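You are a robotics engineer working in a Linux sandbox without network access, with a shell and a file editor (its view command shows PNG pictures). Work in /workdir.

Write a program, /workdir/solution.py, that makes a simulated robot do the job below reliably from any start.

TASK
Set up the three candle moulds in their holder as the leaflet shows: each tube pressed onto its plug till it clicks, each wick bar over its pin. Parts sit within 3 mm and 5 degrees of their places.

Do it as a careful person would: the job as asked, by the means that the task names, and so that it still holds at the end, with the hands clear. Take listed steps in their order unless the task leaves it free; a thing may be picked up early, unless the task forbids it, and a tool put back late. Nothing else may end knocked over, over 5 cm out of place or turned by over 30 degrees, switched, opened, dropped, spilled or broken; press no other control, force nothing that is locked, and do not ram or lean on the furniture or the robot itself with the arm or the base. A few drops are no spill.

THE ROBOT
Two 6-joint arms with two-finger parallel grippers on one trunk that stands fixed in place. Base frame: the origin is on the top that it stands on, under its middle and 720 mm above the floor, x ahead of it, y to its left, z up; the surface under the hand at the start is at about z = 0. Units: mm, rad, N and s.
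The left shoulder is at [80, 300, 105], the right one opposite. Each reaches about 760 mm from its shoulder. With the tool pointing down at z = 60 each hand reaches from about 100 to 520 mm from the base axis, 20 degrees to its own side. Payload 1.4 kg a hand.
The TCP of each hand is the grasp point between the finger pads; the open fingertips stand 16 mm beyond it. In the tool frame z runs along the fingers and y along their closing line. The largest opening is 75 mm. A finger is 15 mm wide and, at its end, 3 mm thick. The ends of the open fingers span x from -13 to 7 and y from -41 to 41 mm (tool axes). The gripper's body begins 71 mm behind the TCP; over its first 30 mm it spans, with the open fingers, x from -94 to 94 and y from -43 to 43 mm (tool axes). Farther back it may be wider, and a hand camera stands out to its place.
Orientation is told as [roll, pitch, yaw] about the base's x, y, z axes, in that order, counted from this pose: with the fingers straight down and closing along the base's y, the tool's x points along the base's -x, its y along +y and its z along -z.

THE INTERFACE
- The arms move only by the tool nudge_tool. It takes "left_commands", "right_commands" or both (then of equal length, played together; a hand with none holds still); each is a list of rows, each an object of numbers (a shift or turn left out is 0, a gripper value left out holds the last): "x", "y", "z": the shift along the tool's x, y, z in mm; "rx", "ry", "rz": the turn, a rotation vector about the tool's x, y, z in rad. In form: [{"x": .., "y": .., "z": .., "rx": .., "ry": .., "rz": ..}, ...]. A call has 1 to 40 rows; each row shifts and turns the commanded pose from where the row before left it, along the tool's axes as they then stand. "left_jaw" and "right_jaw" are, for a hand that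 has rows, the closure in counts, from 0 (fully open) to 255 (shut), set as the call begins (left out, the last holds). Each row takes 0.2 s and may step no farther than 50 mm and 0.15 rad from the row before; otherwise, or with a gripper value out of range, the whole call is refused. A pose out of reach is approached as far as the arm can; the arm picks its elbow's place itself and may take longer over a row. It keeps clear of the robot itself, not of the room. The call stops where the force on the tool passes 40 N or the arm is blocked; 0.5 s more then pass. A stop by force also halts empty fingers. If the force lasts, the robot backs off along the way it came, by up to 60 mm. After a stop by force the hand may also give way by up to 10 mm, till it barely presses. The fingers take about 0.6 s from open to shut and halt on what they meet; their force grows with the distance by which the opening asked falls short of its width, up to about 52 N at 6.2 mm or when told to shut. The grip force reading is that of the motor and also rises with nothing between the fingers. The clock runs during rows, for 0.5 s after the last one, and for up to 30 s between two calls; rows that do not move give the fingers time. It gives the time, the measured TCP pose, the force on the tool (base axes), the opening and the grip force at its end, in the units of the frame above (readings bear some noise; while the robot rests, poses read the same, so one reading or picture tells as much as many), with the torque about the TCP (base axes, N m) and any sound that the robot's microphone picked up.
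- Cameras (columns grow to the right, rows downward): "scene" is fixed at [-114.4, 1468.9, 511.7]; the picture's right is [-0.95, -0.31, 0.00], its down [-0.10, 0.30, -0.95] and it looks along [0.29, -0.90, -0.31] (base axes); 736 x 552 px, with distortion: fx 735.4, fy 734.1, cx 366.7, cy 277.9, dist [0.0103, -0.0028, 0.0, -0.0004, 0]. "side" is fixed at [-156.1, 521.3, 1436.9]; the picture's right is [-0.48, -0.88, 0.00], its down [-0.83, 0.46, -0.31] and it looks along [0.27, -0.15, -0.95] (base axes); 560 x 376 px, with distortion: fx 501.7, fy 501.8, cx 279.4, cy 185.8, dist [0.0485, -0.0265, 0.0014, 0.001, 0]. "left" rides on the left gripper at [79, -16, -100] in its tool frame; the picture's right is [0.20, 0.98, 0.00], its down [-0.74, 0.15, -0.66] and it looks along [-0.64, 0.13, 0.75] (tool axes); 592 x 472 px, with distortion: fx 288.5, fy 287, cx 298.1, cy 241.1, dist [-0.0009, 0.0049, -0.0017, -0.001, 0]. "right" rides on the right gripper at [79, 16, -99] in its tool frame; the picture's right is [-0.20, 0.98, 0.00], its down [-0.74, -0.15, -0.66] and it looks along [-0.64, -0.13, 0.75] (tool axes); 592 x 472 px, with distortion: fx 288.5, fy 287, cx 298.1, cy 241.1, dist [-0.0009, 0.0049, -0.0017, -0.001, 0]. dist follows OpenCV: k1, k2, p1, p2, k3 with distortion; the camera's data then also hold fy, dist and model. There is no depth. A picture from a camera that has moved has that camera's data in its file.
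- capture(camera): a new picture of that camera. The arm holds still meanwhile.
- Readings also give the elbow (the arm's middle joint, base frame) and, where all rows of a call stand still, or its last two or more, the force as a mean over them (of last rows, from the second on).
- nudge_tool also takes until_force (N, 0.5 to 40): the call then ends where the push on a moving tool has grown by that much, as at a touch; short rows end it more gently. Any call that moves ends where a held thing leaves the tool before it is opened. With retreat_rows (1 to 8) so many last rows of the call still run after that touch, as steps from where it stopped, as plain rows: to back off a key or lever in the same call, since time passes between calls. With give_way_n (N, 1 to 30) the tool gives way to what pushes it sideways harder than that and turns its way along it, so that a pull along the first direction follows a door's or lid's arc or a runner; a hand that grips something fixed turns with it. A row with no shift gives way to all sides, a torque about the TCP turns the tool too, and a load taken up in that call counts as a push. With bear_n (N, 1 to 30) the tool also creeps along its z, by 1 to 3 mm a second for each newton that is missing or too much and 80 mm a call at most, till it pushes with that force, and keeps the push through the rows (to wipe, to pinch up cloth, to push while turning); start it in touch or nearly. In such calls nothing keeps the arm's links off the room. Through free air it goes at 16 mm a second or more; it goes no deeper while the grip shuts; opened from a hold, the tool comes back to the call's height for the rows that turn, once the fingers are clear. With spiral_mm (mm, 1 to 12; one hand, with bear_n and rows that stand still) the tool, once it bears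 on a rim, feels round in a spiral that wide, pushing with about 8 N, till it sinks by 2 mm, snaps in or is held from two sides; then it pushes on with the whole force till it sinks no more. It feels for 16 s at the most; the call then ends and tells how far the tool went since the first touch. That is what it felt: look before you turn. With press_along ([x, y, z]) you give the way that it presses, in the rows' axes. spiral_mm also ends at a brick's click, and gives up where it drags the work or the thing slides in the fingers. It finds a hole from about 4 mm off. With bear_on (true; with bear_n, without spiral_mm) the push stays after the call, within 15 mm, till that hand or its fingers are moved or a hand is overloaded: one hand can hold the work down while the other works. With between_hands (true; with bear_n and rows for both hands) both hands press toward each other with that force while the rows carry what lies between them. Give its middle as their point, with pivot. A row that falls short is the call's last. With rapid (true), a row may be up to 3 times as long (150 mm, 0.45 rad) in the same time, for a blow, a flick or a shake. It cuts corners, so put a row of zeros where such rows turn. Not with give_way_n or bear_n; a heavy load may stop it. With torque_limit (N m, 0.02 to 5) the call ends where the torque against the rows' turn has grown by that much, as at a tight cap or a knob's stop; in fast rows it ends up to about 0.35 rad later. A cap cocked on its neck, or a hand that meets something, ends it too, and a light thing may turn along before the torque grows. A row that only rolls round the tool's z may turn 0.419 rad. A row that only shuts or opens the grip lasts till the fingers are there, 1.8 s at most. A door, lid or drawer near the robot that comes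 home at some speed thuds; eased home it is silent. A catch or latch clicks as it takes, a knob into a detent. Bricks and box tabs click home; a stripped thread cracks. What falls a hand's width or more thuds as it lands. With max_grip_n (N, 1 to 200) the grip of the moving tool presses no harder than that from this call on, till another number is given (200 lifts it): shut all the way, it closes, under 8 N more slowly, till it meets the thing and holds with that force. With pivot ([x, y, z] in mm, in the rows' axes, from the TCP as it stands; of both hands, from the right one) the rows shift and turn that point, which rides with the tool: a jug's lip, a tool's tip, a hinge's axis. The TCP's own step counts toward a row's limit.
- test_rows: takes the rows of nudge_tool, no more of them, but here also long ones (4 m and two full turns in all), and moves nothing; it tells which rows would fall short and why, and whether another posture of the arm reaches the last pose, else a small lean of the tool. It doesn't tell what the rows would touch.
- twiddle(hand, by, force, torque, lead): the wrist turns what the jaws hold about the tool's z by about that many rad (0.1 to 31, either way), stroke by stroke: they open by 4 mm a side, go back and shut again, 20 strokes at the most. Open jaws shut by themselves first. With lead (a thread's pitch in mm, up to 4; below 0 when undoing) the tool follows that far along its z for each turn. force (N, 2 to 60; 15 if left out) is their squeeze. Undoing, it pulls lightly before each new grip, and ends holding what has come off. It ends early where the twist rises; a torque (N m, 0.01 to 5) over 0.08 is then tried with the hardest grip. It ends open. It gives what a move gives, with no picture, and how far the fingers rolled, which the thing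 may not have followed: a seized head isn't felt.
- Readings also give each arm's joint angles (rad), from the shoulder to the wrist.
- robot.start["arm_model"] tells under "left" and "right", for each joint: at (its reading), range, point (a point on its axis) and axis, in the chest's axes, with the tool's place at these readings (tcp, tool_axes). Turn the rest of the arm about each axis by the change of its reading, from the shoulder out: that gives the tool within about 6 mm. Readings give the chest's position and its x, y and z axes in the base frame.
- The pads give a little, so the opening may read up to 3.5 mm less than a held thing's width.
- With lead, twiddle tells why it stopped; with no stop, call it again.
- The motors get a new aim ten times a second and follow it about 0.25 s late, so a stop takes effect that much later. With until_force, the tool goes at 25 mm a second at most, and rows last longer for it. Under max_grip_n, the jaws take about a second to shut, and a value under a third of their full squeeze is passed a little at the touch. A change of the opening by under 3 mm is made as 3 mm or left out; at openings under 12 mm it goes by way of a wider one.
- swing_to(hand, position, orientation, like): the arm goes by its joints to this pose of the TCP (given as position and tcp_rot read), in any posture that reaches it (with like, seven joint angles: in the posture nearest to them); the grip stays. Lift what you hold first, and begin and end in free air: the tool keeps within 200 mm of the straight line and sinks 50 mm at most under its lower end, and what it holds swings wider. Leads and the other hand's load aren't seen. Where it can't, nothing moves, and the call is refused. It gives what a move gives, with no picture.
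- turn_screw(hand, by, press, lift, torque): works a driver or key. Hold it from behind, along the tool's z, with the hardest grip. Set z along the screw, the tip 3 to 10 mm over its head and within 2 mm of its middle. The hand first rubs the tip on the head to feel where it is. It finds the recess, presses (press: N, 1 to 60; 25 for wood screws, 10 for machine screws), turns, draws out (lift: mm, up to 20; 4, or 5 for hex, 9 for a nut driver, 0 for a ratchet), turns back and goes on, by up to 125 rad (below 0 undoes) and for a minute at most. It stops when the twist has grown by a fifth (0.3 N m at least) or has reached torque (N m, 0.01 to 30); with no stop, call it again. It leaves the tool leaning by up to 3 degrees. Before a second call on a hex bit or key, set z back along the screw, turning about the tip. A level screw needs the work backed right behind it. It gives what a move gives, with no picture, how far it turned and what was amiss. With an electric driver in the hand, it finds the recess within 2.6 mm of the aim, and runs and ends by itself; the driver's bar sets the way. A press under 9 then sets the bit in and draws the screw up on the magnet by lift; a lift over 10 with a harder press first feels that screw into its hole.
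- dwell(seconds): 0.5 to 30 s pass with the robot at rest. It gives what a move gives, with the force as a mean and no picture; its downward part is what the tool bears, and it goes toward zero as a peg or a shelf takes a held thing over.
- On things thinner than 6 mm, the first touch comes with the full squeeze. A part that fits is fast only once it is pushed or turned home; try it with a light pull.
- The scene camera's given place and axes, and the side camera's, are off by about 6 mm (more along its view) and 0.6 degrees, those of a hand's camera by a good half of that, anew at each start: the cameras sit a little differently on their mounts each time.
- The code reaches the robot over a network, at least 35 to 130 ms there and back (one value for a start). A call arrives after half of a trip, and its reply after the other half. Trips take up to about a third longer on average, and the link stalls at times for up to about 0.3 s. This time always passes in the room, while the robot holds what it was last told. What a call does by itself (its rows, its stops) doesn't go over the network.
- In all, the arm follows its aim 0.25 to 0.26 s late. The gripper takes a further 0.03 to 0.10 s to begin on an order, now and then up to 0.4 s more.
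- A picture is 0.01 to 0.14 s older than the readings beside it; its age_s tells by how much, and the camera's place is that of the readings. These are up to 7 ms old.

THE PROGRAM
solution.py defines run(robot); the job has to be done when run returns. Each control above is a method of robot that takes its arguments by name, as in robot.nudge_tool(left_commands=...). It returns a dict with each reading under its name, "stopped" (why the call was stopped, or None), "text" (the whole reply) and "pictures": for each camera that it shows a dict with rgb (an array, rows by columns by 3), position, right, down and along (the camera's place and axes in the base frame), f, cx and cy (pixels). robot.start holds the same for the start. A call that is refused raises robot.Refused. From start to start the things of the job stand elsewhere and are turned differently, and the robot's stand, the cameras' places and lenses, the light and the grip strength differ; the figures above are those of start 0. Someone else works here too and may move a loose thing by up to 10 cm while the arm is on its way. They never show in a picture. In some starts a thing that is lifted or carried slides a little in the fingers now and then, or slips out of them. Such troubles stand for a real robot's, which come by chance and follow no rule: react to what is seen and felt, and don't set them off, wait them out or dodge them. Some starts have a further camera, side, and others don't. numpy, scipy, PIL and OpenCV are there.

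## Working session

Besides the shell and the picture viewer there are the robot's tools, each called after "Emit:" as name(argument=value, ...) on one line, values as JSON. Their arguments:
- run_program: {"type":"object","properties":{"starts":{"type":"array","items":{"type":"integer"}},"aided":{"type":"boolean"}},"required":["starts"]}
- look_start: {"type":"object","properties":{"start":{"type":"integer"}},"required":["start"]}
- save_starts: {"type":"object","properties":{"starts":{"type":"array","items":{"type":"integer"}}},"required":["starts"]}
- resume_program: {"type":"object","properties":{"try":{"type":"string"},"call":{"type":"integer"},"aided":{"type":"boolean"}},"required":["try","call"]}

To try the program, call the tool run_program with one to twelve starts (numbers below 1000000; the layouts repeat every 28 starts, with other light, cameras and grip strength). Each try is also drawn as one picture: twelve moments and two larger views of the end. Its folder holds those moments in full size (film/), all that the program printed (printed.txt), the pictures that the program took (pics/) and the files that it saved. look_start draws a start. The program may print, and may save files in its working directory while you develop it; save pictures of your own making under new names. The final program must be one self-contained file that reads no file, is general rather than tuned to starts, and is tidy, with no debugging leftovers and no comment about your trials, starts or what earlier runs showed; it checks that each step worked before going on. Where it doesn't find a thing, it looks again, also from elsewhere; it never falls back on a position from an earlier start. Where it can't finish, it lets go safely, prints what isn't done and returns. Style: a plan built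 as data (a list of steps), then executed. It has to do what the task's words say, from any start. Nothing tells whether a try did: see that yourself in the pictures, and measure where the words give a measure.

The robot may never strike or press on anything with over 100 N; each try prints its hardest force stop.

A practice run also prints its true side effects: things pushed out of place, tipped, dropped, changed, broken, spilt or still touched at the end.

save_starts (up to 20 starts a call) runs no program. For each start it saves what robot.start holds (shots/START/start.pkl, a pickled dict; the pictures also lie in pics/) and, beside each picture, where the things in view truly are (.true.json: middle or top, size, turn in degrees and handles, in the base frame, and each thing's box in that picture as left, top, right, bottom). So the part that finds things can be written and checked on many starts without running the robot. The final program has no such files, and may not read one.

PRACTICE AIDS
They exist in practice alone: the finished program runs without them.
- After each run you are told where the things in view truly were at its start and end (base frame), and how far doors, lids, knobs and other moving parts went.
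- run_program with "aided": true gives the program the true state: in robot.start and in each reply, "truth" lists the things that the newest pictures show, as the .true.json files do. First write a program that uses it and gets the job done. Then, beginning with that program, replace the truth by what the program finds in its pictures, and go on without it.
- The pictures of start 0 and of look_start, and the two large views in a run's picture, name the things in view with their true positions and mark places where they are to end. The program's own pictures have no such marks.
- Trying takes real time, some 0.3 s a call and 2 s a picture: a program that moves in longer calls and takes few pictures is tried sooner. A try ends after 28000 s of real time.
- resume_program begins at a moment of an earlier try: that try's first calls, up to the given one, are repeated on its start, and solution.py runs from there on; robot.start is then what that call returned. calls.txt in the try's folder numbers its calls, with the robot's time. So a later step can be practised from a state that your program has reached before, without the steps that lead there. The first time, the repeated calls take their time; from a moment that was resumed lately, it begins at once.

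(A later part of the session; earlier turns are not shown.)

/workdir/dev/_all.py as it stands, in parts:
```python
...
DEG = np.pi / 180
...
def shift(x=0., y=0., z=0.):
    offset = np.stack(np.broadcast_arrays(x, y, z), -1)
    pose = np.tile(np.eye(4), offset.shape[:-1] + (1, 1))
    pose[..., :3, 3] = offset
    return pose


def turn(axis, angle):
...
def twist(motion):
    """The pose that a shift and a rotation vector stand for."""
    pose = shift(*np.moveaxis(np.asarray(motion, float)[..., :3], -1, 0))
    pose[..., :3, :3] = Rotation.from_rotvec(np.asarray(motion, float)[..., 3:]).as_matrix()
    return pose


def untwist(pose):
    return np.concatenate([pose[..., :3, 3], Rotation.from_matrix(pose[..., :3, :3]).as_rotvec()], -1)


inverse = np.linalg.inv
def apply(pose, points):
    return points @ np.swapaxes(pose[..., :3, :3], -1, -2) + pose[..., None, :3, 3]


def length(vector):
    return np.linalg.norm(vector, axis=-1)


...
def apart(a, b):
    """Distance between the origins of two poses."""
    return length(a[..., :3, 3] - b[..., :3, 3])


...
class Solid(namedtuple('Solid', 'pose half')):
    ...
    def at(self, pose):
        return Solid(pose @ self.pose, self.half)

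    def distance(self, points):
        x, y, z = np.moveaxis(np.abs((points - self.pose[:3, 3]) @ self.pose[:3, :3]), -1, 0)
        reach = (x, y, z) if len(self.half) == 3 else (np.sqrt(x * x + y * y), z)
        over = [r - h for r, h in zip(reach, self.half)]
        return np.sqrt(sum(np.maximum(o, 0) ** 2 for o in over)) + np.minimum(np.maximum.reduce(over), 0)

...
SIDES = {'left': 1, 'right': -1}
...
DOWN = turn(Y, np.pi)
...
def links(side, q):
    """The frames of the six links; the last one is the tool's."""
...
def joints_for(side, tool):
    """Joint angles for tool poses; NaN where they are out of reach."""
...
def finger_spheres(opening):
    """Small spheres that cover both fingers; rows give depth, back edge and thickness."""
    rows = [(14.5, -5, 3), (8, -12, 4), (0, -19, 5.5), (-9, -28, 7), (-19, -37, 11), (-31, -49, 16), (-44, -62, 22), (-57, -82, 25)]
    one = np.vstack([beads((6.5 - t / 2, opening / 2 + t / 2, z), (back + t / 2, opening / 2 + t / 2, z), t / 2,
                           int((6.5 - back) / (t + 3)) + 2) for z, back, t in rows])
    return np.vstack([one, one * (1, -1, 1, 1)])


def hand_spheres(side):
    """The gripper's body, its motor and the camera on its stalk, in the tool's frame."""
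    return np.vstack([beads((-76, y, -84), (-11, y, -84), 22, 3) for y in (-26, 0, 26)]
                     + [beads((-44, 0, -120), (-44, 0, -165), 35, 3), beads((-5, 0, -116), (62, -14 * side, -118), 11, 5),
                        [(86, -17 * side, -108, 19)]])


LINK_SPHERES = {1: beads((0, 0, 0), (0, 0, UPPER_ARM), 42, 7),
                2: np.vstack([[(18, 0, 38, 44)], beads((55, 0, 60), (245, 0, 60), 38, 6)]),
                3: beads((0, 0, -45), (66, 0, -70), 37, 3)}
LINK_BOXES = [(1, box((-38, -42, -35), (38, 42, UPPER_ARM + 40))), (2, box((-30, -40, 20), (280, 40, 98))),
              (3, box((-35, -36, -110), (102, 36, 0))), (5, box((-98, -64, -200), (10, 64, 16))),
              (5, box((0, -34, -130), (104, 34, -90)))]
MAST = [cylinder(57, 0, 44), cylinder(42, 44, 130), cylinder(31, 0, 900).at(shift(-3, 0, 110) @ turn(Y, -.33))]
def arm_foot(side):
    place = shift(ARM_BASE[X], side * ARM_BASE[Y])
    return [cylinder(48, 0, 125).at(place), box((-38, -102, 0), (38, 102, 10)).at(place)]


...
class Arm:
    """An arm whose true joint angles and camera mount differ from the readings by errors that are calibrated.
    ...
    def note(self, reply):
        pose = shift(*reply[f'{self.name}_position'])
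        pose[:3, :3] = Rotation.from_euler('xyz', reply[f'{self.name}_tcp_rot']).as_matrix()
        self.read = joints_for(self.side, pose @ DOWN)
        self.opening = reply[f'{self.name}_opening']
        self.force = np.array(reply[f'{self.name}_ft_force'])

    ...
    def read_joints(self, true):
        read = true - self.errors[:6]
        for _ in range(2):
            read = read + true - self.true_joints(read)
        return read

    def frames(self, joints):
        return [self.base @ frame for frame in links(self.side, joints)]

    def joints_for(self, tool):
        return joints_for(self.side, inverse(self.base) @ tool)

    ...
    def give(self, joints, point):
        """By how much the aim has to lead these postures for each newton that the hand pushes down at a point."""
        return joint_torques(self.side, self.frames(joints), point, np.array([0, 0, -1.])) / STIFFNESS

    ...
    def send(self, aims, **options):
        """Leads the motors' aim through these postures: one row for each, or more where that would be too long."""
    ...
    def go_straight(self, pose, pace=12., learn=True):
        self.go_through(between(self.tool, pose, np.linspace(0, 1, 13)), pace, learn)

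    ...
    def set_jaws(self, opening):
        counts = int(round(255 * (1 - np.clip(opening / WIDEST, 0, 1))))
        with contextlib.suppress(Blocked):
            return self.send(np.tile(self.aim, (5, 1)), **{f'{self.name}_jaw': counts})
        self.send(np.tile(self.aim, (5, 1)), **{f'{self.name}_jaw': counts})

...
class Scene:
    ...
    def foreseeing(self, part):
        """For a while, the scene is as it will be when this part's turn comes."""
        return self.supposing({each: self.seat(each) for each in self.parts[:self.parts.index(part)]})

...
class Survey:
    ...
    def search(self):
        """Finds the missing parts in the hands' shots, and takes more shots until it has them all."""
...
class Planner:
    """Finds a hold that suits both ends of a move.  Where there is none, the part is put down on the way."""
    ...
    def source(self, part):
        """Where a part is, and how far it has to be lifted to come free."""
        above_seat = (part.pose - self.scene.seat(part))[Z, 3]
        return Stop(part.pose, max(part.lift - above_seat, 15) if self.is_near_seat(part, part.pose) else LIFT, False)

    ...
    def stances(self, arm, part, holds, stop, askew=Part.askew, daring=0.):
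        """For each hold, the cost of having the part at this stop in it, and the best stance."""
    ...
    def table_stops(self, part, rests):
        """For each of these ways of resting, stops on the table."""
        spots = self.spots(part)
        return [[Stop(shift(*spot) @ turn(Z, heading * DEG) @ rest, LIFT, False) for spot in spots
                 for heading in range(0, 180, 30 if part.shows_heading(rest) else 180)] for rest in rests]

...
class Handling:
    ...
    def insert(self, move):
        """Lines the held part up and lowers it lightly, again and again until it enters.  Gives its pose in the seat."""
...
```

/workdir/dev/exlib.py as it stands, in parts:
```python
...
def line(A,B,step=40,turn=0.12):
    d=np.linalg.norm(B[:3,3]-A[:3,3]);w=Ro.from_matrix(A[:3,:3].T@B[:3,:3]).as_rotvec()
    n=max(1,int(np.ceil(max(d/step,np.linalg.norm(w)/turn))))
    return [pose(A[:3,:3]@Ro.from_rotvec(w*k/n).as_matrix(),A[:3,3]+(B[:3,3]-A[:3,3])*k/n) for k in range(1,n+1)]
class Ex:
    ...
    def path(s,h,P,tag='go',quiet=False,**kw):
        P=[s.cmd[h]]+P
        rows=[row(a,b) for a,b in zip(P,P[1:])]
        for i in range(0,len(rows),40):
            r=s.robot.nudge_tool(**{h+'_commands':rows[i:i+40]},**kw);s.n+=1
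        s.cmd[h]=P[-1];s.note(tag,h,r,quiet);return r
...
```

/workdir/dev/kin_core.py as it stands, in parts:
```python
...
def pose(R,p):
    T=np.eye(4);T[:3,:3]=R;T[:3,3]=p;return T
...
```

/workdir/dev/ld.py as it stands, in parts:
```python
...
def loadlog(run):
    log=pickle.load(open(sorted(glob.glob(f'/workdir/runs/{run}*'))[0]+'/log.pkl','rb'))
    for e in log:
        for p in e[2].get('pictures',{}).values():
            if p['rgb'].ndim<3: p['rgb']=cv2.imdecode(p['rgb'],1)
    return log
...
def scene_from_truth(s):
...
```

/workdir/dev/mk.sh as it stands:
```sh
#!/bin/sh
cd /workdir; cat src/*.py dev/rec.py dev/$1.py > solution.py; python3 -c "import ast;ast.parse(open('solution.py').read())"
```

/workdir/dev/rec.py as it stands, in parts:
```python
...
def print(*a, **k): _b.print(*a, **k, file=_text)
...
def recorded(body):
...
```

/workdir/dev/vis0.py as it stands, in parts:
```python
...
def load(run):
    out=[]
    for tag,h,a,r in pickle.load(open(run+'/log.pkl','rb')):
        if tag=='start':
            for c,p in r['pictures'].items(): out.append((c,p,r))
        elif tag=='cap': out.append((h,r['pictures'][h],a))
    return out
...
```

```bash
cd /workdir; grep -n -A75 "move slim tube" runs/023_start31/dbg.txt | cut -c1-200 | head -130
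```

```text
110:280 move slim tube right w 36.0 hold [-3.24  0.   17.35] 54 from [ 117.31 -138.48   18.  ] to [481.49 -31.58  92.  ] True (54, 54)
111-    see slim tube 0.97 13.9 [-0.27 -0.58  1.55 -0.06 -0.03  0.05]
112-    see slim tube 0.94 14.5 [-0.2   0.42  0.04 -0.08 -0.04  0.07]
113-    opening 34.6 grip 56.4
114-    held slim tube 1.0 10.3 [ 0.54  0.01  0.07 -0.05 -0.05  0.07]
115-    held slim tube 0.94 9.4 [ 0.    0.04 -0.36  0.02 -0.05 -0.03]
116-    held slim tube 0.97 9.8 [ 0.08 -0.08  0.49 -0.03 -0.09  0.06]
117-    see slim plug 0.69 5.3 [-1.4  -0.74  0.74 -0.17 -0.3  -0.  ]
118-    hover [ 0.21  1.96 16.55]
119-300    tap [0 0] [1.35 0.85 8.18] entry 10.0 [0.1 0.2 2.5]
120-    held slim tube 1.0 10.4 [-0.04  0.    0.04 -0.02  0.03  0.03]
121-    see slim plug 0.69 4.2 [-1.53 -0.79  1.28  0.08 -0.29  0.  ]
122-    hover [ 1.36  0.76 16.94]
123-306    tap [0 0] [1.57 2.14 7.83] entry 10.0 [0.7 0.9 1.5]
124-    held slim tube 1.0 10.3 [ 0.07  0.03 -0.03  0.03 -0.1  -0.04]
125-    see slim plug 0.7 5.8 [ 1.47  0.85 -1.19  0.2  -0.21  0.01]
126-    hover [-0.98 -0.13 12.4 ]
127-312    tap [0 0] [1.27 1.37 7.58] entry 10.0 [0.2 0.2 1.5]
128-    held slim tube 0.99 10.1 [-0.03 -0.02 -0.06 -0.    0.02  0.  ]
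129-    see slim plug 0.78 4.7 [-3.13 -3.15  2.36 -0.15 -0.35  0.  ]
130-    hover [-1.62  0.09 14.17]
131-318    tap [0.7 0. ] [3.28 1.02 8.55] entry 10.0 [-1.   0.1  2.7]
132-    held slim tube 0.97 9.8 [ 0.03  0.03 -0.    0.02 -0.06 -0.03]
133-    see slim plug 0.75 4.6 [-0.4   2.1  -0.08 -0.11  0.09 -0.  ]
134-    hover [-1.14 -0.32 15.25]
135-324    tap [-0.6  0.6] [2.91 1.42 8.31] entry 10.0 [ 0.1 -0.6  2.6]
136-    held slim tube 0.98 10.1 [-0.08 -0.02 -0.03 -0.02  0.12  0.03]
137-    see slim plug 0.71 5.3 [ 3.21  1.38 -1.63  0.13  0.38 -0.  ]
138-    hover [-1.49 -0.6  13.68]
139-330    tap [ 0.1 -1. ] [2.8  0.55 9.43] entry 10.0 [-0.5 -0.4  2.1]
140-    held slim tube 1.0 10.3 [ 0.15  0.05 -0.24  0.03 -0.23 -0.04]
141-    see slim plug 0.79 4.9 [ 0.07  2.78 -1.19 -0.16  0.05  0.  ]
142-    hover [-1.26 -0.79 15.1 ]
143-336    tap [0.7 0.9] [0.4  0.68 4.43] entry 10.0 [ 0.5 -1.3  1.5]
144-337    press 2 [ 0.18 -1.62  1.48 -0.45  0.29 -0.22] [ 1.5 -0.3  3.3] 
145-338    press 4 [ 0.2  -2.37  1.21 -0.57  0.29 -0.43] [1.5 1.8 5.2] 
146-339    press 6 [ 0.2  -2.39  0.28 -0.67  0.35 -0.43] [-0.7  0.5  6.8] 
147-340    press 8 [ 0.02 -2.66 -0.32 -0.89  0.33 -0.45] [0.6 0.4 8.5] 
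148-341    press 11 [-0.61 -2.59 -1.09 -1.05  0.51 -0.37] [-1.3 -0.3 10.2] 
149-342    press 13 [-0.91 -3.44 -2.22 -1.15  0.66 -0.45] [ 1.5  1.6 14. ] 
150-    see slim tube 0.97 18.1 [-0.62  2.58 -0.69 -0.96 -0.01  0.  ]
151-    see slim tube 0.97 18.8 [ 0.5   0.65 -0.39 -0.09  0.33 -0.  ]
152-    opening 34.9 grip 56.3
153-356    press 3 [ 0.05  2.45  0.82 -0.9   0.58 29.96] [-6.7 -3.9  0.5] 
154-357    press 6 [-1.03  3.24  0.18 -0.94  0.69 30.19] [-5.1 -2.7  2.6] 
155-358    press 9 [-0.68  2.24 -0.6  -1.04  0.67 30.14] [-2.7 -1.6  5.9] 
156-359    press 12 [-0.92  1.95 -1.09 -1.12  0.94 30.14] [-1.9 -2.2 10.3] 
157-360    press 15 [-1.97  1.68 -1.51 -1.21  1.04 30.22] [ 2.1  0.1 14.7] 
158-361    press 18 [-4.    1.75 -2.58 -1.38  1.29 30.28] [-2.7 -2.4 15.2] 
159-    see slim tube 1.0 19.1 [ 0.09  1.28 -0.8  -0.93 -0.05  0.  ]
160-    see slim tube 0.98 19.9 [-0.91  1.75 -0.44 -0.15  0.2  -0.  ]
161-    opening 34.9 grip 55.8
162-376    press 3 [-0.48  1.6   0.51 -1.14  0.15 29.77] [4.8 2.8 6.4] 
163-377    press 6 [-1.02  2.29 -0.21 -1.17  0.21 30.  ] [-5.2 -2.4  2.9] 
164-378    press 9 [-0.8   0.78 -0.76 -1.22  0.43 29.77] [-4.4 -3.   5.9] 
165-379    press 12 [-1.31  0.71 -1.16 -1.34  0.46 29.83] [ 2.   0.1 12.3] 
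166-380    press 15 [-1.94  0.21 -1.93 -1.42  0.74 29.83] [-1.6  0.8 13.9] 
167-381    press 18 [-3.62  0.32 -2.62 -1.52  1.07 30.  ] [ 1.   0.2 17. ] 
168-    see slim plug 0.77 6.9 [-0.53  1.97 -0.9  -0.91 -0.28 -0.  ]
169-    see slim tube 0.98 18.9 [-0.44  0.62  2.39  0.09  0.37  0.  ]
170-  check slim tube [-0.43  0.58  2.4   0.09  0.37  0.01]
171-    inspect long bar [('long bar', 0.95), ('middle bar', 0.77), ('short bar', 0.72)] [-1.77  3.1 ]
172-388 move long bar right w 14.0 hold [-3.42  0.   24.4 ] 20 from [ 213.22 -140.69    0.  ] to [306.49 -31.71  93.  ] True (17, 17)
173-    see long bar 0.9 5.3 [-1.81  0.97  4.14 -0.56  2.48 -0.67]
174-    see long bar 0.88 9.2 [ 1.26 -1.52 -0.79 -0.1   0.02 -0.39]
175-    opening 13.1 grip 56.3
176-    held long bar 0.93 9.4 [-1.23 -0.06  2.44 -0.7  -0.7   0.15]
177-    held long bar 0.97 10.6 [-0.12 -0.16  0.2  -0.55 -0.26  0.07]
178-    held long bar 0.96 10.6 [-0.06 -0.14  0.16 -0.38  0.13  0.15]
179-    see stout tube 0.93 21.9 [-0.35 -0.81  0.9  -0.05  0.22 -0.  ]
180-    hover [ 0.01  0.13 29.12]
181-403    tap [0 0] [-0.68 -0.42 18.78] entry 24.0 [2.7 2.1 1.5]
182-    down [-0.87 -0.39  1.46] [3.3 2.9 1.8]
183-    see stout tube 0.94 21.6 [-0.57 -0.87  1.13  0.05  0.28 -0.  ]
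184-    see long bar 0.94 9.8 [ 0.   -0.47  0.32  0.54 -0.35 -0.04]
185-  check long bar [ 0.   -0.47  0.32  0.54 -0.35 -0.04]
```

```bash
cd /workdir && tail -n 32 runs/023_start26/dbg.txt | cut -c1-200
```

```text
202    press 16 [-2.55 -1.41 -0.3  -0.15  0.49  0.02] [ 0.4 -0.4 14.4] 
203    press 20 [-2.39 -1.06 -1.76 -0.24  0.62  0.05] [ 1.4  1.6 19.4] snap
204    press 24 [-3.47 -1.64 -2.44 -0.35  0.64  0.16] [ 0.   0.6 22.2] snap
    see stout plug 0.88 30.6 [-0.38  0.38  0.29  0.13  0.08 -0.04]
    see stout tube 0.98 20.5 [-0.61 -0.77 -0.05  0.1  -0.03  0.  ]
  check stout tube [-0.61 -0.77 -0.05  0.1  -0.03  0.  ]
208 Trouble in the step "press the middle tube onto its plug": the right hand finds no place to look from
    inspect middle tube [('middle tube', 0.88), ('slim tube', 0.59)] [-1.11 -0.63]
211 move middle tube right w 46.0 hold [ 2.68  0.   32.97] -42 from [-113.07   84.08   23.  ] to [ 280. -180.   50.] False (31, 15)
    see middle tube 0.95 11.4 [ 3.76  1.02  0.25  0.04 -0.02 -0.44]
    see middle tube 0.9 11.2 [-1.55 -0.64  0.45 -0.04  0.02  0.47]
    opening 44.7 grip 53.4
    held middle tube 0.99 12.7 [-0.83  0.27  1.47  0.05 -0.45  0.06]
223 Trouble in the step "press the middle tube onto its plug": there is no free way for the right arm
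    held middle tube 0.97 12.6 [ 0.02 -0.03 -0.04  0.02  0.16  0.02]
   missing ['middle tube']
    inspect middle tube [('middle tube', 0.84), ('slim tube', 0.52)] [-0.2   0.59]
233 move middle tube right w 46.0 hold [ 2.68  0.   32.97] -42 from [-110.72   85.77   23.  ] to [ 240. -300.   50.] False (41, 24)
    see middle tube 0.98 11.8 [ 1.06 -0.89  0.03 -0.01  0.    0.09]
    see middle tube 0.92 11.8 [ 0.33  0.62 -0.   -0.    0.   -0.05]
    opening 45.1 grip 53.0
    held middle tube 0.99 13.8 [ 0.05  0.1  -0.16  0.02  0.32  0.03]
244 Trouble in the step "press the middle tube onto its plug": there is no free way for the right arm
    held middle tube 1.0 14.2 [-0.05 -0.01  0.01  0.02 -0.19  0.01]
   missing ['middle tube']
   missing ['middle tube']
256 Trouble in the step "press the middle tube onto its plug": the left hand finds no place to look from
256 Trouble in the step "press the middle tube onto its plug": the right hand finds no place to look from
256 Trouble in the step "press the middle tube onto its plug": the right hand finds no place to look from
256 Trouble in the step "press the middle tube onto its plug": the right hand finds no place to look from
256 Trouble in the step "press the middle tube onto its plug": the right hand finds no place to look from
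Not done: press the middle tube onto its plug; press the slim tube onto its plug; lay the long bar over its pin; lay the middle bar over its pin; lay the short bar over its pin; check the stout mould;
```

```bash
cd /workdir && grep -rhoi "stopped.*blocked.\{0,160\}" runs/*/calls.txt runs/*/printed.txt runs/*/dbg.txt 2>/dev/null | sort | uniq -c | sort -rn | head; grep -rli "blocked" runs/*/calls.txt runs/*/printed.txt runs/*/dbg.txt | head -20; for d in bak/src_*; do grep -n "mm_per_newton" $d/j_*.py | head -4; done; grep -h "press .*snap" runs/01[6-9]*/dbg.txt runs/023*/dbg.txt 2>/dev/null | awk '{print $3}' | sort -n | uniq -c
```

```text
     12 stopped: stopped in row 4 (right hand): the arm was blocked; the commanded pose is now the measured one
runs/016_start10/printed.txt
runs/016_start3/printed.txt
runs/016_start7/printed.txt
173:        rest, mm_per_newton = arm.read_joints(joints), apart(*arm.frames(np.array([joints, joints + give]))[5])
174:        step = min(4, 17 / mm_per_newton)
176:            for force in np.arange(step, min(41, 105 / mm_per_newton), step):
178:        mm_per_newton = apart(*arm.frames(np.array([joints, joints + give]))[5])
179:        step = min(4, 17 / mm_per_newton)
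181:            for force in np.arange(step, min(41, 105 / mm_per_newton), step):
      1 15
      6 16
      3 17
      6 18
      4 19
     52 20
      5 21
      4 22
      2 23
     70 24
     20 28
```

```bash
cd /workdir && grep -n -B9 -A3 "blocked" runs/016_start10/printed.txt | cut -c1-170 | head -60; cat > /tmp/a.py <<'E'
import sys,re;sys.path.insert(0,'dev')
from ld import *
for run in ('016_start10','016_start3','016_start7'):
    log=loadlog(run)
    for i,(n,k,r) in enumerate(log):
        if 'blocked' in str(r.get('stopped')):
            side=[s for s in SIDES if s+'_commands' in k][0]
            j=i-1
            while 'nudge' in log[j][0] and len(log[j][1].get(side+'_commands',[]))==4 and side+'_jaw' not in log[j][1] and i-j<12: j-=1
            tot=np.eye(4)
            for m in range(j+1,i+1):
                for row in log[m][1][side+'_commands']: tot=tot@twist([row[a] for a in ('x','y','z','rx','ry','rz')])
            print(run,i,i-j,r['stopped'][:30],'lead',length(tot[:3,3]).round(),untwist(tot)[3:]/DEG,'row',length([log[i][1][side+'_commands'][0][a] for a in 'xyz']).round(1),log[i-1][2][side+'_ft_force'],r[side+'_position'],np.array(r[side+'_joint angles'])/DEG)
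E
python3 /tmp/a.py
```

```text
64-left_position: [157.1, 467.1, 239.9]
65-left_tcp_rot: [-0.002, -0.462, 1.053]
66-left_ft_force: [0.0, -0.3, -0.2]
67-left_torque: [0.02, 0.02, -0.02]
68-left_opening: 26.5
69-left_gripper_force: 0.1
70-left_joint angles: [-1.045, -0.433, 0.0, 1.703, 1.408, 1.573, 0.005]
71-left_elbow: [13.8, 221.0, 344.9]
72-r]
73:157 Trouble in the step "press the stout tube onto its plug": the right arm was stopped: stopped in row 4 (right hand): the arm was blocked; the commanded pose is now 
74-    held stout tube 0.93 40 [-0.29 -0.1   0.48 -0.1   0.43  0.11]
75-    held stout tube 1.0 63 [ 0.22  0.19 -0.22  0.08  0.04 -0.1 ]
76-    inspect stout tube [('stout tube', 0.94), ('middle tube', 0.58), ('slim tube', 0.47)] [-4.22 -7.31]
--
93-left_position: [157.0, 467.2, 239.8]
94-left_tcp_rot: [-0.002, -0.462, 1.053]
95-left_ft_force: [-0.1, -0.8, 0.5]
96-left_torque: [0.04, 0.02, 0.02]
97-left_opening: 26.5
98-left_gripper_force: 0.0
99-left_joint angles: [-1.045, -0.433, 0.0, 1.705, 1.408, 1.573, 0.005]
100-left_elbow: [13.8, 221.0, 344.9]
101-ri]
102:200 Trouble in the step "press the stout tube onto its plug": the right arm was stopped: stopped in row 4 (right hand): the arm was blocked; the commanded pose is now
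103-    held stout tube 0.98 43 [-0.09 -0.07  0.08 -0.02  0.56  0.03]
104-    held stout tube 1.0 65 [ 0.03  0.1  -0.06  0.02  0.22 -0.03]
105-    inspect stout tube [('stout tube', 0.91), ('middle tube', 0.57), ('slim tube', 0.44)] [-0.94 -0.65]
--
122-left_position: [156.9, 467.2, 239.8]
123-left_tcp_rot: [-0.002, -0.462, 1.053]
124-left_ft_force: [0.1, -0.1, -0.2]
125-left_torque: [-0.03, 0.01, -0.01]
126-left_opening: 26.5
127-left_gripper_force: 0.0
128-left_joint angles: [-1.045, -0.433, 0.0, 1.705, 1.408, 1.573, 0.005]
129-left_elbow: [13.8, 221.0, 344.9]
130-]
131:243 Trouble in the step "press the stout tube onto its plug": the right arm was stopped: stopped in row 4 (right hand): the arm was blocked; the commanded pose is now
132-    held stout tube 1.0 41 [ 0.13 -0.06  0.07 -0.04 -0.15  0.05]
133-    held stout tube 1.0 63 [-0.01  0.12 -0.17  0.05 -0.1  -0.06]
134-    inspect stout tube [('stout tube', 0.97), ('middle tube', 0.55), ('slim tube', 0.42)] [ 0.04 -0.19]
--
151-left_position: [156.9, 467.3, 239.8]
152-left_tcp_rot: [-0.002, -0.462, 1.053]
153-left_ft_force: [0.7, 0.9, -0.2]
154-left_torque: [-0.01, -0.04, -0.01]
155-left_opening: 26.5
156-left_gripper_force: 0.1
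157-left_joint angles: [-1.045, -0.433, 0.0, 1.705, 1.408, 1.573, 0.007]
158-left_elbow: [13.8, 221.0, 344.9]
159-]
160:286 Trouble in the step "press the stout tube onto its plug": the right arm was stopped: stopped in row 4 (right hand): the arm was blocked; the commanded pose is now
161-    held stout tube 0.98 39 [-0.18 -0.16  0.33 -0.07 -0.56  0.08]
162-    held stout tube 0.98 62 [ 0.13  0.14 -0.07  0.07  0.43 -0.09]
163-    inspect stout tube [('stout tube', 0.91), ('middle tube', 0.53), ('slim tube', 0.43)] [-0.24 -1.25]
--
179-   [call 327 stopped: clock: 625.4
180-left_position: [156.9, 467.3, 239.8]
181-left_tcp_rot: [-0.002, -0.462, 1.053]
182-left_ft_force: [1.6, -0.4, -0.9]
016_start10 156 7 stopped in row 4 (right hand): lead 178.0 [-7.88 31.24 14.69] row 6.1 [-0.5, -1.4, 21.2] [321.8, 111.1, 82.0] [ 50.08  22.29   0.    97.17  19.71  60.91 -28.02]
016_start10 199 6 stopped in row 4 (right hand): lead 169.0 [-7.55 28.71 14.54] row 6.4 [-2.8, -1.1, 20.9] [322.0, 112.0, 84.0] [ 50.02  21.2    0.    99.58  16.27  60.28 -27.9 ]
016_start10 242 6 stopped in row 4 (right hand): lead 166.0 [-8.44 28.69 13.36] row 6.2 [0.7, 0.9, 20.1] [322.7, 111.4, 81.3] [ 50.42  21.89   0.    97.92  18.79  61.99 -28.48]
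016_start10 285 6 stopped in row 4 (right hand): lead 158.0 [-7.84 27.58 13.76] row 6.2 [-2.0, -2.8, 19.2] [322.1, 110.9, 82.5] [ 50.08  21.72   0.    98.2   18.51  60.79 -28.3 ]
016_start10 327 6 stopped in row 4 (right hand): lead 168.0 [-7.75 29.17 13.39] row 6.2 [0.1, -1.4, 20.0] [322.5, 111.4, 81.0] [ 50.19  21.77   0.    98.61  17.88  61.19 -28.48]
016_start10 369 6 stopped in row 4 (right hand): lead 165.0 [-6.85 28.69 13.74] row 6.2 [1.3, 0.2, 19.7] [321.4, 111.0, 81.2] [ 50.19  21.89   0.    98.2   18.51  61.08 -27.79]
016_start10 412 9 stopped in row 4 (right hand): lead 181.0 [-8.18 28.93 14.04] row 6.2 [0.8, 0.1, 19.6] [321.7, 111.8, 81.6] [ 50.31  22.     0.    97.98  18.51  61.19 -27.9 ]
016_start3 315 4 stopped in row 4 (right hand): lead 127.0 [ 0.93 24.91  0.97] row 7.8 [-0.4, 0.2, 11.5] [486.8, -37.0, 114.2] [31.28 19.42  0.   94.19 19.48 89.38  1.32]
016_start3 357 4 stopped in row 4 (right hand): lead 121.0 [-3.1  23.02  5.29] row 7.1 [-2.5, -0.7, 11.3] [482.1, -39.6, 100.7] [ 28.19  22.98   0.    89.73  26.59  76.6  -11.8 ]
016_start3 403 4 stopped in row 4 (right hand): lead 123.0 [ 0.72 23.82  0.3 ] row 7.3 [-0.1, 0.7, 12.3] [483.7, -39.2, 102.4] [31.28 22.12  0.   90.81 24.81 89.61  1.2 ]
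016_start3 446 5 stopped in row 4 (right hand): lead 140.0 [-3.31 27.19  5.59] row 6.8 [1.6, 2.0, 17.0] [482.1, -39.7, 97.5] [ 28.3   24.12   0.    88.12  28.42  76.72 -12.09]
016_start7 231 5 stopped in row 4 (right hand): lead 148.0 [-2.3  28.51  4.67] row 7.1 [0.0, 0.6, 15.2] [261.7, 149.7, 117.5] [63.03 17.59  0.   96.09 19.48 79.58 -7.51]
```

```bash
cd /workdir && cat > dev/x5.py <<'E'
def body(robot):
    arm=Arm(robot,'right');arm.set_jaws(0)
    for x,y,tilt,rowmm in ((560,-330,14,4),(600,-330,25,4),(600,-330,25,2),(420,-330,40,4),(420,-330,40,2)):
        tool=shift(x,y,14)@turn(Y,-tilt*DEG)@DOWN
        arm.go_straight(shift(z=50)@tool,25.);arm.go_straight(tool,6.,learn=False)
        joints=arm.joints;rest=arm.read_joints(joints);give=arm.give(joints,arm.tool[:3,3])
        mmn=apart(*arm.frames(np.array([joints,joints+give]))[5]);step=4*rowmm/mmn;line=[]
        try:
            for force in np.arange(step,36,step):
                aim=rest+force*give
                d=untwist(inverse(links(-1,arm.read)[5])@links(-1,aim)[5])
                line.append(f'{force:.0f}N {length(d[:3]):.0f}mm {length(d[3:])/DEG:.0f}d q{np.abs(aim-arm.read).max()/DEG:.0f}')
                arm.send(np.linspace(arm.aim,aim,5)[1:]);line[-1]+=f' F{arm.force[2]:.0f}'
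                if arm.force[2]>31: break
        except Trouble as e: line.append(str(e)[20:110])
        _b.print(x,tilt,rowmm,round(mmn,1),' | '.join(line[-5:]))
        arm.send(np.linspace(arm.aim,rest,10)[1:]);arm.go_straight(shift(z=50)@tool,15.)
run=recorded(body)
E
dev/mk.sh x5
```

```text
(no output)
```

Emit:
run_program(starts=[0])

```text
start 0: the program ran to its end; ended at 137 s after 82 calls; force stops 0; side effects: none; picture: runs/024_start0/film.png
truly, at the start (base frame, mm): slim mould plug middle [138.0, 511.0, 84.0], turned -177.0 degrees; short wick bar middle [174.0, 145.0, 9.0], turned -10.0 degrees; middle mould plug middle [278.0, 545.0, 69.0], turned -50.0 degrees; middle wick bar middle [200.0, 301.0, 9.0], turned -161.0 degrees; stout mould plug middle [304.0, 676.0, 54.0], turned 160.0 degrees; long wick bar middle [438.0, 82.0, 9.0], turned 37.0 degrees; slim mould tube middle [203.0, 59.0, 18.0], turned 148.0 degrees; middle mould tube middle [420.0, 286.0, 23.0], turned -69.0 degrees; stout mould tube middle [402.0, -235.0, 27.0], turned -11.0 degrees; leaflet middle [615.0, 466.0, 133.0], turned -85.0 degrees
truly, at the end (base frame, mm): slim mould plug middle [138.0, 511.0, 84.0], turned -177.0 degrees; short wick bar middle [174.0, 145.0, 9.0], turned -10.0 degrees; middle mould plug middle [278.0, 545.0, 69.0], turned -50.0 degrees; middle wick bar middle [200.0, 301.0, 9.0], turned -161.0 degrees; stout mould plug middle [304.0, 676.0, 54.0], turned 160.0 degrees; long wick bar middle [438.0, 82.0, 9.0], turned 37.0 degrees; slim mould tube middle [203.0, 59.0, 18.0], turned 148.0 degrees; middle mould tube middle [420.0, 286.0, 23.0], turned -69.0 degrees; stout mould tube middle [402.0, -235.0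, 27.0], turned -11.0 degrees; leaflet middle [615.0, 466.0, 133.0], turned -85.0 degrees
560 14 4 4.2 23N 90mm 14d q8 F22 | 27N 104mm 16d q9 F24 | 31N 117mm 18d q10 F28 | 35N 127mm 20d q11 | opped: stopped in row 4 (right hand): the arm was blocked (hand on something outside); the
600 25 4 5.7 20N 103mm 18d q8 F20 | 22N 116mm 20d q8 F25 | 25N 128mm 22d q9 F25 | 28N 138mm 24d q10 | opped: stopped in row 4 (right hand): the arm was blocked (hand on something outside); the
600 25 2 5.8 23N 121mm 21d q8 F25 | 25N 128mm 22d q9 F26 | 26N 133mm 23d q9 F26 | 28N 137mm 24d q9 | opped: stopped in row 4 (right hand): the arm was blocked (hand on something outside); the
420 40 4 5.9 14N 75mm 15d q8 F12 | 16N 89mm 17d q10 F14 | 19N 104mm 20d q12 F18 | 22N 115mm 23d q13 | opped: stopped in row 4 (right hand): the arm was blocked (hand on something outside); the
420 40 2 5.6 16N 81mm 16d q9 F16 | 17N 89mm 18d q10 F17 | 18N 94mm 19d q11 F17 | 20N 100mm 20d q12 | opped: stopped in row 4 (right hand): the arm was blocked (hand on something outside); the
cpu 0
```

```bash
cd /workdir && cat > dev/x5.py <<'E'
def body(robot):
    arm=Arm(robot,'right');arm.set_jaws(0)
    for x,y,tilt in ((600,-330,25),(500,-330,32),(420,-330,40)):
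        tool=shift(x,y,14)@turn(Y,-tilt*DEG)@DOWN
        arm.go_straight(shift(z=50)@tool,25.);arm.go_straight(tool,6.,learn=False)
        joints=arm.joints;rest=arm.read_joints(joints);give=arm.give(joints,arm.tool[:3,3])
        limit=.2/length(give);line=[]
        try:
            arm.send(np.linspace(arm.aim,rest+limit*give,20)[1:]);line.append(f'limit {limit:.0f} F{arm.force[2]:.0f} lag {length(arm.aim-arm.read):.3f}')
            for force in np.arange(limit+5,50,5):
                n=int((force-limit)/1.5)+1;up=np.linspace(limit,force,n+1)[1:]
                t=robot.log[-1][2]['clock']
                line.append(f'{force:.0f}N rows {2*n+3}')
                arm.send(rest+np.r_[up,[force]*3,up[::-1][1:],limit][:,None]*give);line[-1]+=f' F{arm.force[2]:.0f} t{robot.log[-1][2]["clock"]-t:.1f} {robot.log[-1][2]["right_position"]}'
        except Trouble as e: line.append(str(e)[20:130])
        _b.print(x,tilt,' | '.join(line))
        arm.send(np.linspace(arm.aim,rest,10)[1:]);arm.go_straight(shift(z=50)@tool,15.)
run=recorded(body)
E
dev/mk.sh x5
```

```text
(no output)
```

Emit:
run_program(starts=[0])

```text
start 0: the program ran to its end; ended at 102 s after 30 calls; force stops 0; side effects: none; picture: runs/025_start0/film.png
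truly, at the start (base frame, mm): slim mould plug middle [138.0, 511.0, 84.0], turned -177.0 degrees; short wick bar middle [174.0, 145.0, 9.0], turned -10.0 degrees; middle mould plug middle [278.0, 545.0, 69.0], turned -50.0 degrees; middle wick bar middle [200.0, 301.0, 9.0], turned -161.0 degrees; stout mould plug middle [304.0, 676.0, 54.0], turned 160.0 degrees; long wick bar middle [438.0, 82.0, 9.0], turned 37.0 degrees; slim mould tube middle [203.0, 59.0, 18.0], turned 148.0 degrees; middle mould tube middle [420.0, 286.0, 23.0], turned -69.0 degrees; stout mould tube middle [402.0, -235.0, 27.0], turned -11.0 degrees; leaflet middle [615.0, 466.0, 133.0], turned -85.0 degrees
truly, at the end (base frame, mm): slim mould plug middle [138.0, 511.0, 84.0], turned -177.0 degrees; short wick bar middle [174.0, 145.0, 9.0], turned -10.0 degrees; middle mould plug middle [278.0, 545.0, 69.0], turned -50.0 degrees; middle wick bar middle [200.0, 301.0, 9.0], turned -161.0 degrees; stout mould plug middle [304.0, 676.0, 54.0], turned 160.0 degrees; long wick bar middle [438.0, 82.0, 9.0], turned 37.0 degrees; slim mould tube middle [203.0, 59.0, 18.0], turned 148.0 degrees; middle mould tube middle [420.0, 286.0, 23.0], turned -69.0 degrees; stout mould tube middle [402.0, -235.0, 27.0], turned -11.0 degrees; leaflet middle [615.0, 466.0, 133.0], turned -85.0 degrees
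600 25 limit 20 F18 lag 0.188 | 25N rows 11 F19 t2.8 [598.9, -330.6, 12.3] | 30N rows 17 F19 t4.0 [598.8, -330.5, 12.3] | 35N rows 23 | opped: stopped in row 10 (right hand): the arm was blocked (hand on something outside); the commanded pose is 
500 32 limit 20 F20 lag 0.183 | 25N rows 11 F22 t2.8 [485.2, -332.3, 10.6] | 30N rows 17 F21 t4.0 [485.8, -331.4, 11.0] | 35N rows 25 F21 t5.7 [485.6, -331.7, 10.8] | 40N rows 31 | opped: stopped in row 14 (right hand): the arm was blocked (hand on something outside); the commanded pose is 
420 40 limit 17 F17 lag 0.191 | 22N rows 11 F16 t2.8 [401.7, -331.2, 10.8] | 27N rows 17 F17 t4.0 [401.7, -331.2, 10.8] | 32N rows 25 F16 t5.6 [401.6, -331.5, 10.8] | 37N rows 31 F16 t6.9 [401.6, -331.5, 10.8] | 42N rows 37 F16 t8.0 [401.6, -331.1, 10.8] | 47N rows 45 | opped: stopped in row 21 (right hand): the arm was blocked (hand on something outside); the commanded pose is 
cpu 0
```

```bash
cd /workdir && cat > /tmp/a.py <<'E'
import sys;sys.path.insert(0,'dev')
from ld import *
scene=scene_from_truth(26)
pl=Planner(scene)
t=scene.tubes[1]
with scene.foreseeing(t):
  stops=pl.table_stops(t,t.rests)[0]
  for arm in scene.arms:
    c,st=pl.stances(arm,t,t.holds,pl.source(t))
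    up=np.min([pl.stances(arm,t,t.holds,s)[0] for s in stops],0)
    tot=c+t.holds.costs+up
    print(arm.name,'feasible tilts',sorted({round(np.arcsin(-t.holds.poses[k][2,0])/DEG) for k in np.flatnonzero(c<np.inf)}),'up',sorted({round(np.arcsin(-t.holds.poses[k][2,0])/DEG) for k in np.flatnonzero(up<np.inf)}))
    for k in np.argsort(tot)[:4]:
        tool=st[k].pose@t.holds.poses[k]
        print(arm.name,round(tot[k],1),round(c[k],1),round(up[k],1),t.holds.poses[k][:3,3],round(np.arcsin(-t.holds.poses[k][2,0])/DEG),arm.joints_for(tool)/DEG,tool[:3,2])
  print([s.pose[:2,3] for s in stops])
E
python3 /tmp/a.py; grep -n -B12 -A6 "Trouble" runs/023_start{32,35,34}/dbg.txt | cut -c1-210
```

```text
left feasible tilts [-90, -82, -75, -74, -66, -60, -58, -50, -45, 78, 86, 90] up [-58, -50, -45, -42, -34, -30, -26, -18, -15, -10, -2, 0, 6, 14, 15, 22, 30, 38, 45, 46, 54, 60, 62, 70, 75]
left 12.4 10.0 2.4 [3.06 0.   2.57] -50 [142.4  -15.27 148.54  11.39 115.11   8.99] [-0.15 -0.66 -0.74]
left 16.2 13.6 2.4 [ 3.06  0.   12.57] -50 [143.48 -17.69 150.06  12.69 115.73   9.96] [-0.15 -0.66 -0.74]
left 18.8 10.5 8.3 [3.39 0.   2.12] -58 [140.79  -9.43 140.52  21.58 112.88  10.99] [-0.07 -0.57 -0.82]
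left 19.7 10.5 8.9 [ 3.39  0.   12.12] -58 [141.7  -11.62 142.2   22.43 113.29  11.86] [-0.07 -0.57 -0.82]
right feasible tilts [-45, -42, 45, 46, 54, 60, 62, 70] up [-75, -74, -66, -60, -58, -50, -45, -42, -34, -30, -26, -18, -15, -10, -2, 0, 6, 14, 15, 22, 30, 38, 45, 46, 54, 60, 62, 70, 75]
right 6.7 3.8 2.1 [-3.24  0.   32.35] 54 [ 136.6    23.82  113.47   32.83  124.54 -106.33] [ 0.29  0.51 -0.81]
right 7.1 4.4 2.1 [-3.24  0.   22.35] 54 [ 135.02   24.06  113.19   31.81  124.25 -108.22] [ 0.29  0.51 -0.81]
right 7.3 4.4 2.1 [-3.53  0.   31.88] 62 [ 133.92   22.84  110.15   38.32  116.46 -108.02] [ 0.23  0.41 -0.88]
right 7.4 5.1 2.1 [-3.24  0.   12.35] 54 [ 133.46   24.36  112.83   30.84  123.94 -110.07] [ 0.29  0.51 -0.81]
[array([380., 140.]), array([460., 200.]), array([280., 140.]), array([540., 140.]), array([ 280., -180.]), array([ 240., -300.]), array([220., 220.])]
runs/023_start32/dbg.txt-138-    held long bar 0.93 10.1 [ 0.16  0.02 -0.19  0.46  0.33 -0.21]
runs/023_start32/dbg.txt-139-    held long bar 0.88 9.4 [ 0.29 -0.03 -0.44  0.36 -0.33  0.  ]
runs/023_start32/dbg.txt-140-    held long bar 0.87 9.4 [ 0.11  0.04 -0.02  0.12  0.47 -0.14]
runs/023_start32/dbg.txt-141-    see stout tube 0.95 20.3 [ 0.2   2.    0.72 -0.28  0.23  0.  ]
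runs/023_start32/dbg.txt-142-    hover [-0.2  -1.77 28.5 ]
runs/023_start32/dbg.txt-143-326    tap [0 0] [-0.46  0.5  17.8 ] entry 24.0 [ 1.1 -2.4  0.6]
runs/023_start32/dbg.txt-144-    down [-0.04  0.26  2.49] [ 2.6 -1.9  0.4]
runs/023_start32/dbg.txt-145-    see stout tube 0.95 22.0 [-0.63  1.35 -0.03 -0.18  0.22  0.  ]
runs/023_start32/dbg.txt-146-    see long bar 0.92 8.2 [-0.29  0.64  1.19  1.53  1.62  0.61]
runs/023_start32/dbg.txt-147-  check long bar [0.24 0.66 1.19 2.23 0.06 0.63]
runs/023_start32/dbg.txt-148-    inspect middle bar [('middle bar', 0.96), ('short bar', 0.78)] [ 0.44 -2.35]
runs/023_start32/dbg.txt-149-334 move middle bar left w 14.0 hold [-0.  0. 25.] 0 from [142.84 197.37   0.  ] to [380. 460.   0.] False (34, 18)
runs/023_start32/dbg.txt:150:336 Trouble in the step "lay the middle bar over its pin": the left arm was stopped: out of reach
runs/023_start32/dbg.txt-151-    inspect middle bar [('middle bar', 0.9), ('short bar', 0.85)] [-2.66  1.16]
runs/023_start32/dbg.txt-152-338 move middle bar left w 14.0 hold [-1.74  0.   24.85] 10 from [140.19 198.52   0.  ] to [373.3 187.3 123. ] True (37, 37)
runs/023_start32/dbg.txt-153-    see middle bar 0.93 13.9 [ 1.22  1.39  0.12  0.21  0.24 -0.69]
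runs/023_start32/dbg.txt-154-    see middle bar 0.92 14.3 [ 0.47 -0.13  0.32  0.05  0.06  0.2 ]
runs/023_start32/dbg.txt-155-    opening 13.2 grip 58.0
runs/023_start32/dbg.txt-156-    held middle bar 0.91 8.5 [-0.79  0.01 -1.55 -0.51 -0.71  0.02]
--
runs/023_start35/dbg.txt-152-    held middle bar 0.82 10.4 [-0.34  0.02  0.25  0.11 -1.67 -0.16]
runs/023_start35/dbg.txt-153-    held middle bar 0.75 8.6 [-0.25  0.06  0.07 -0.05  1.36 -0.04]
runs/023_start35/dbg.txt-154-    held middle bar 0.8 9.9 [ 0.67 -0.   -0.33 -0.04 -1.83  0.  ]
runs/023_start35/dbg.txt-155-    see middle tube 0.83 17.9 [-1.67  0.68  0.76  0.55  0.62  0.  ]
runs/023_start35/dbg.txt-156-    hover [ 0.06 -0.14 28.64]
runs/023_start35/dbg.txt-157-347    tap [0 0] [-1.09  0.63 16.45] entry 24.0 [ 2.  -1.6  1.4]
runs/023_start35/dbg.txt-158-    down [-1.12  0.38  1.17] [ 0.8 -0.6  1.5]
runs/023_start35/dbg.txt-159-    see middle tube 0.77 12.3 [-1.36  0.95  1.38  0.27  0.12 -0.  ]
runs/023_start35/dbg.txt-160-    see middle bar 0.88 12.5 [-0.17  0.28  0.52 -0.87 -0.96  0.17]
runs/023_start35/dbg.txt-161-  check middle bar [ 0.08  0.32  0.52 -1.3  -0.06  0.17]
runs/023_start35/dbg.txt-162-    inspect short bar [('short bar', 0.87)] [ 2.28 -2.01]
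runs/023_start35/dbg.txt-163-353 move short bar left w 54.0 hold [-0.   -3.42 21.4 ] 20 from [70.35 93.08  0.  ] to [327.   214.12 153.  ] True (18, 18)
runs/023_start35/dbg.txt:164:354 Trouble in the step "lay the short bar over its pin": the left arm was stopped: out of reach
runs/023_start35/dbg.txt-165-    inspect short bar [('short bar', 0.87)] [ 0.76 -2.58]
runs/023_start35/dbg.txt-166-357 move short bar left w 54.0 hold [-0.   -7.07 19.07] 45 from [71.11 90.51  0.  ] to [327.   214.12 153.  ] True (27, 27)
runs/023_start35/dbg.txt:167:358 Trouble in the step "lay the short bar over its pin": the left arm was stopped: out of reach
runs/023_start35/dbg.txt-168-    inspect short bar [('short bar', 0.92)] [-1.25  3.31]
runs/023_start35/dbg.txt-169-361 move short bar left w 54.0 hold [-0.   -1.74 21.85] 10 from [69.85 93.82  0.  ] to [327.   214.12 153.  ] True (34, 34)
runs/023_start35/dbg.txt-170-    see short bar 0.87 11.5 [-1.08  0.6   1.65 -0.19 -0.29 -0.47]
runs/023_start35/dbg.txt-171-    see short bar 0.86 11.6 [ 0.11 -0.28 -0.24 -0.18 -0.27  0.23]
runs/023_start35/dbg.txt-172-    opening 53.2 grip 56.9
runs/023_start35/dbg.txt-173-    held short bar 0.77 8.7 [-0.29  0.03 -0.34  0.1  -0.82 -0.22]
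--
runs/023_start34/dbg.txt-78-190 move middle tube left w 46.0 hold [ 3.06  0.   32.57] -50 from [ 188.7  -268.03   23.  ] to [380.  20.  50.] False (36, 20)
runs/023_start34/dbg.txt-79-    see middle tube 0.91 16.5 [ 2.05 -0.18 -0.54  0.11 -0.06  0.31]
runs/023_start34/dbg.txt-80-    see middle tube 0.81 13.5 [ 0.76 -0.44  0.48  0.01 -0.   -0.6 ]
runs/023_start34/dbg.txt-81-    opening 45.0 grip 56.8
runs/023_start34/dbg.txt-82-    held middle tube 0.86 14.9 [-2.8   0.08  2.72  0.33 -0.14  0.41]
runs/023_start34/dbg.txt-83-    held middle tube 0.92 17.3 [-0.25 -0.07  0.26  0.02  0.09  0.  ]
runs/023_start34/dbg.txt-84-    inspect middle tube [('middle tube', 0.95)] [-3.75  3.22]
runs/023_start34/dbg.txt-85-215 move middle tube right w 46.0 hold [-1.5   0.   23.71] 22 from [377.1   23.84  50.  ] to [ 281.2  -254.43   77.  ] True (16, 16)
runs/023_start34/dbg.txt-86-    see middle tube 0.88 16.1 [ 0.91 -1.36 -0.35 -0.08 -0.2  -0.  ]
runs/023_start34/dbg.txt-87-    see middle tube 0.89 17.8 [ 1.7  -1.82 -0.57 -0.05  0.13 -0.  ]
runs/023_start34/dbg.txt-88-    opening 44.5 grip 56.7
runs/023_start34/dbg.txt-89-    held middle tube 0.95 13.1 [14.71 -0.33 30.36  1.27  0.04 -0.34]
runs/023_start34/dbg.txt:90:227 Trouble in the step "press the middle tube onto its plug": the middle tube cannot be put down as it is held
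runs/023_start34/dbg.txt-91-    held middle tube 0.96 18.3 [-0.02 -0.03  0.04 -0.02  0.01  0.01]
runs/023_start34/dbg.txt-92-   missing ['middle tube']
runs/023_start34/dbg.txt-93-    inspect middle tube [('middle tube', 0.97)] [-1.83 -2.54]
runs/023_start34/dbg.txt-94-237 move middle tube right w 46.0 hold [-2.46  0.   23.15] 38 from [378.46  18.76  50.  ] to [ 281.2  -254.43   77.  ] True (19, 19)
runs/023_start34/dbg.txt-95-    see middle tube 0.93 16.7 [-1.31  1.64 -0.68 -0.04  0.11 -0.  ]
runs/023_start34/dbg.txt-96-    see middle tube 0.89 14.5 [ 1.91 -1.75  0.94  0.25  0.39 -0.  ]
```

```bash
cd /workdir && cat > /tmp/a.py <<'E'
import sys,re;sys.path.insert(0,'dev')
from ld import *
scene=scene_from_truth(26)
def table(side,q,op=75):
    fr=links(side,q[None]);out={}
    for nm,f,sp in [('l1',fr[1],LINK_SPHERES[1]),('l2',fr[2],LINK_SPHERES[2]),('l3',fr[3],LINK_SPHERES[3]),('hand',fr[5],hand_spheres(side)),('fing',fr[5],finger_spheres(op))]:
        c=apply(f[0],sp[:,:3])
        sol=dict(zip(['m0','m1','m2','foot','plate','ofoot','oplate'],MAST+arm_foot(side)+arm_foot(-side)))
        if nm=='l1': del sol['foot'],sol['plate']
        if nm in('hand','fing'): sol['upper']=LINK_BOXES[0][1].at(fr[1][0])
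        for k,s in sol.items():
            d=s.distance(c)-sp[:,3];out[nm,k]=(round(float(d.min())),sp[d.argmin(),:3].round())
    return sorted(out.items(),key=lambda e:e[1][0])[:3]
for run in ('023_start32','023_start35'):
    log=pickle.load(open('runs/'+run+'/log.pkl','rb'))
    for i,(n,k,r) in enumerate(log):
        m=re.search(r'(left|right) hand out of reach.*',r.get('text',''))
        if m:
            print(run,i,m[0][50:260],len(k[m[1]+'_commands']))
            arm=[a for a in scene.arms if a.name==m[1]][0];arm.note(r);print('  ',arm.read/DEG,table(arm.side,arm.read))
            print('   next',log[i+1][0],log[i+1][2].get(m[1]+'_position'),r[m[1]+'_position'])
E
python3 /tmp/a.py
```

```text
023_start32 334 rm can: row 12 (row 12: the arm would meet the robot's body; short by 3.0 mm and 0.035 rad) 15
   [ 69.94 -25.93 137.84  65.61  87.07 -51.46] [(('fing', 'upper'), (24, array([ -2., -46., -31.]))), (('hand', 'upper'), (36, array([  86.,  -17., -108.]))), (('fing', 'plate'), (38, array([  5., -39.,  14.])))]
   next swing_to [130.9, 179.8, 63.9] [131.4, 179.9, 63.9]
023_start35 353 rm can: row 4 (row 4: the arm would meet the robot's body; short by 7.0 mm and 0.017 rad) 5
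   [ 98.08 -18.9  134.65  51.06 109.41  62.69] [(('fing', 'm1'), (-5, array([-22., -50., -57.]))), (('fing', 'm0'), (2, array([  5., -39.,  14.]))), (('fing', 'm2'), (8, array([-22., -50., -57.])))]
   next nudge_tool [17.0, 81.1, 162.2] [47.7, 82.4, 60.4]
023_start35 357 rm can: row 12 (row 12: the arm would meet the robot's body; short by 7.0 mm and 0.017 rad) 13
   [123.62 -18.38 140.57  53.97 137.58  90.57] [(('fing', 'm1'), (0, array([-51., -48., -44.]))), (('fing', 'm0'), (2, array([  5., -39.,  14.]))), (('fing', 'm2'), (13, array([-51., -48., -44.])))]
   next nudge_tool [76.9, 70.3, 114.4] [31.7, 89.3, 57.7]
```

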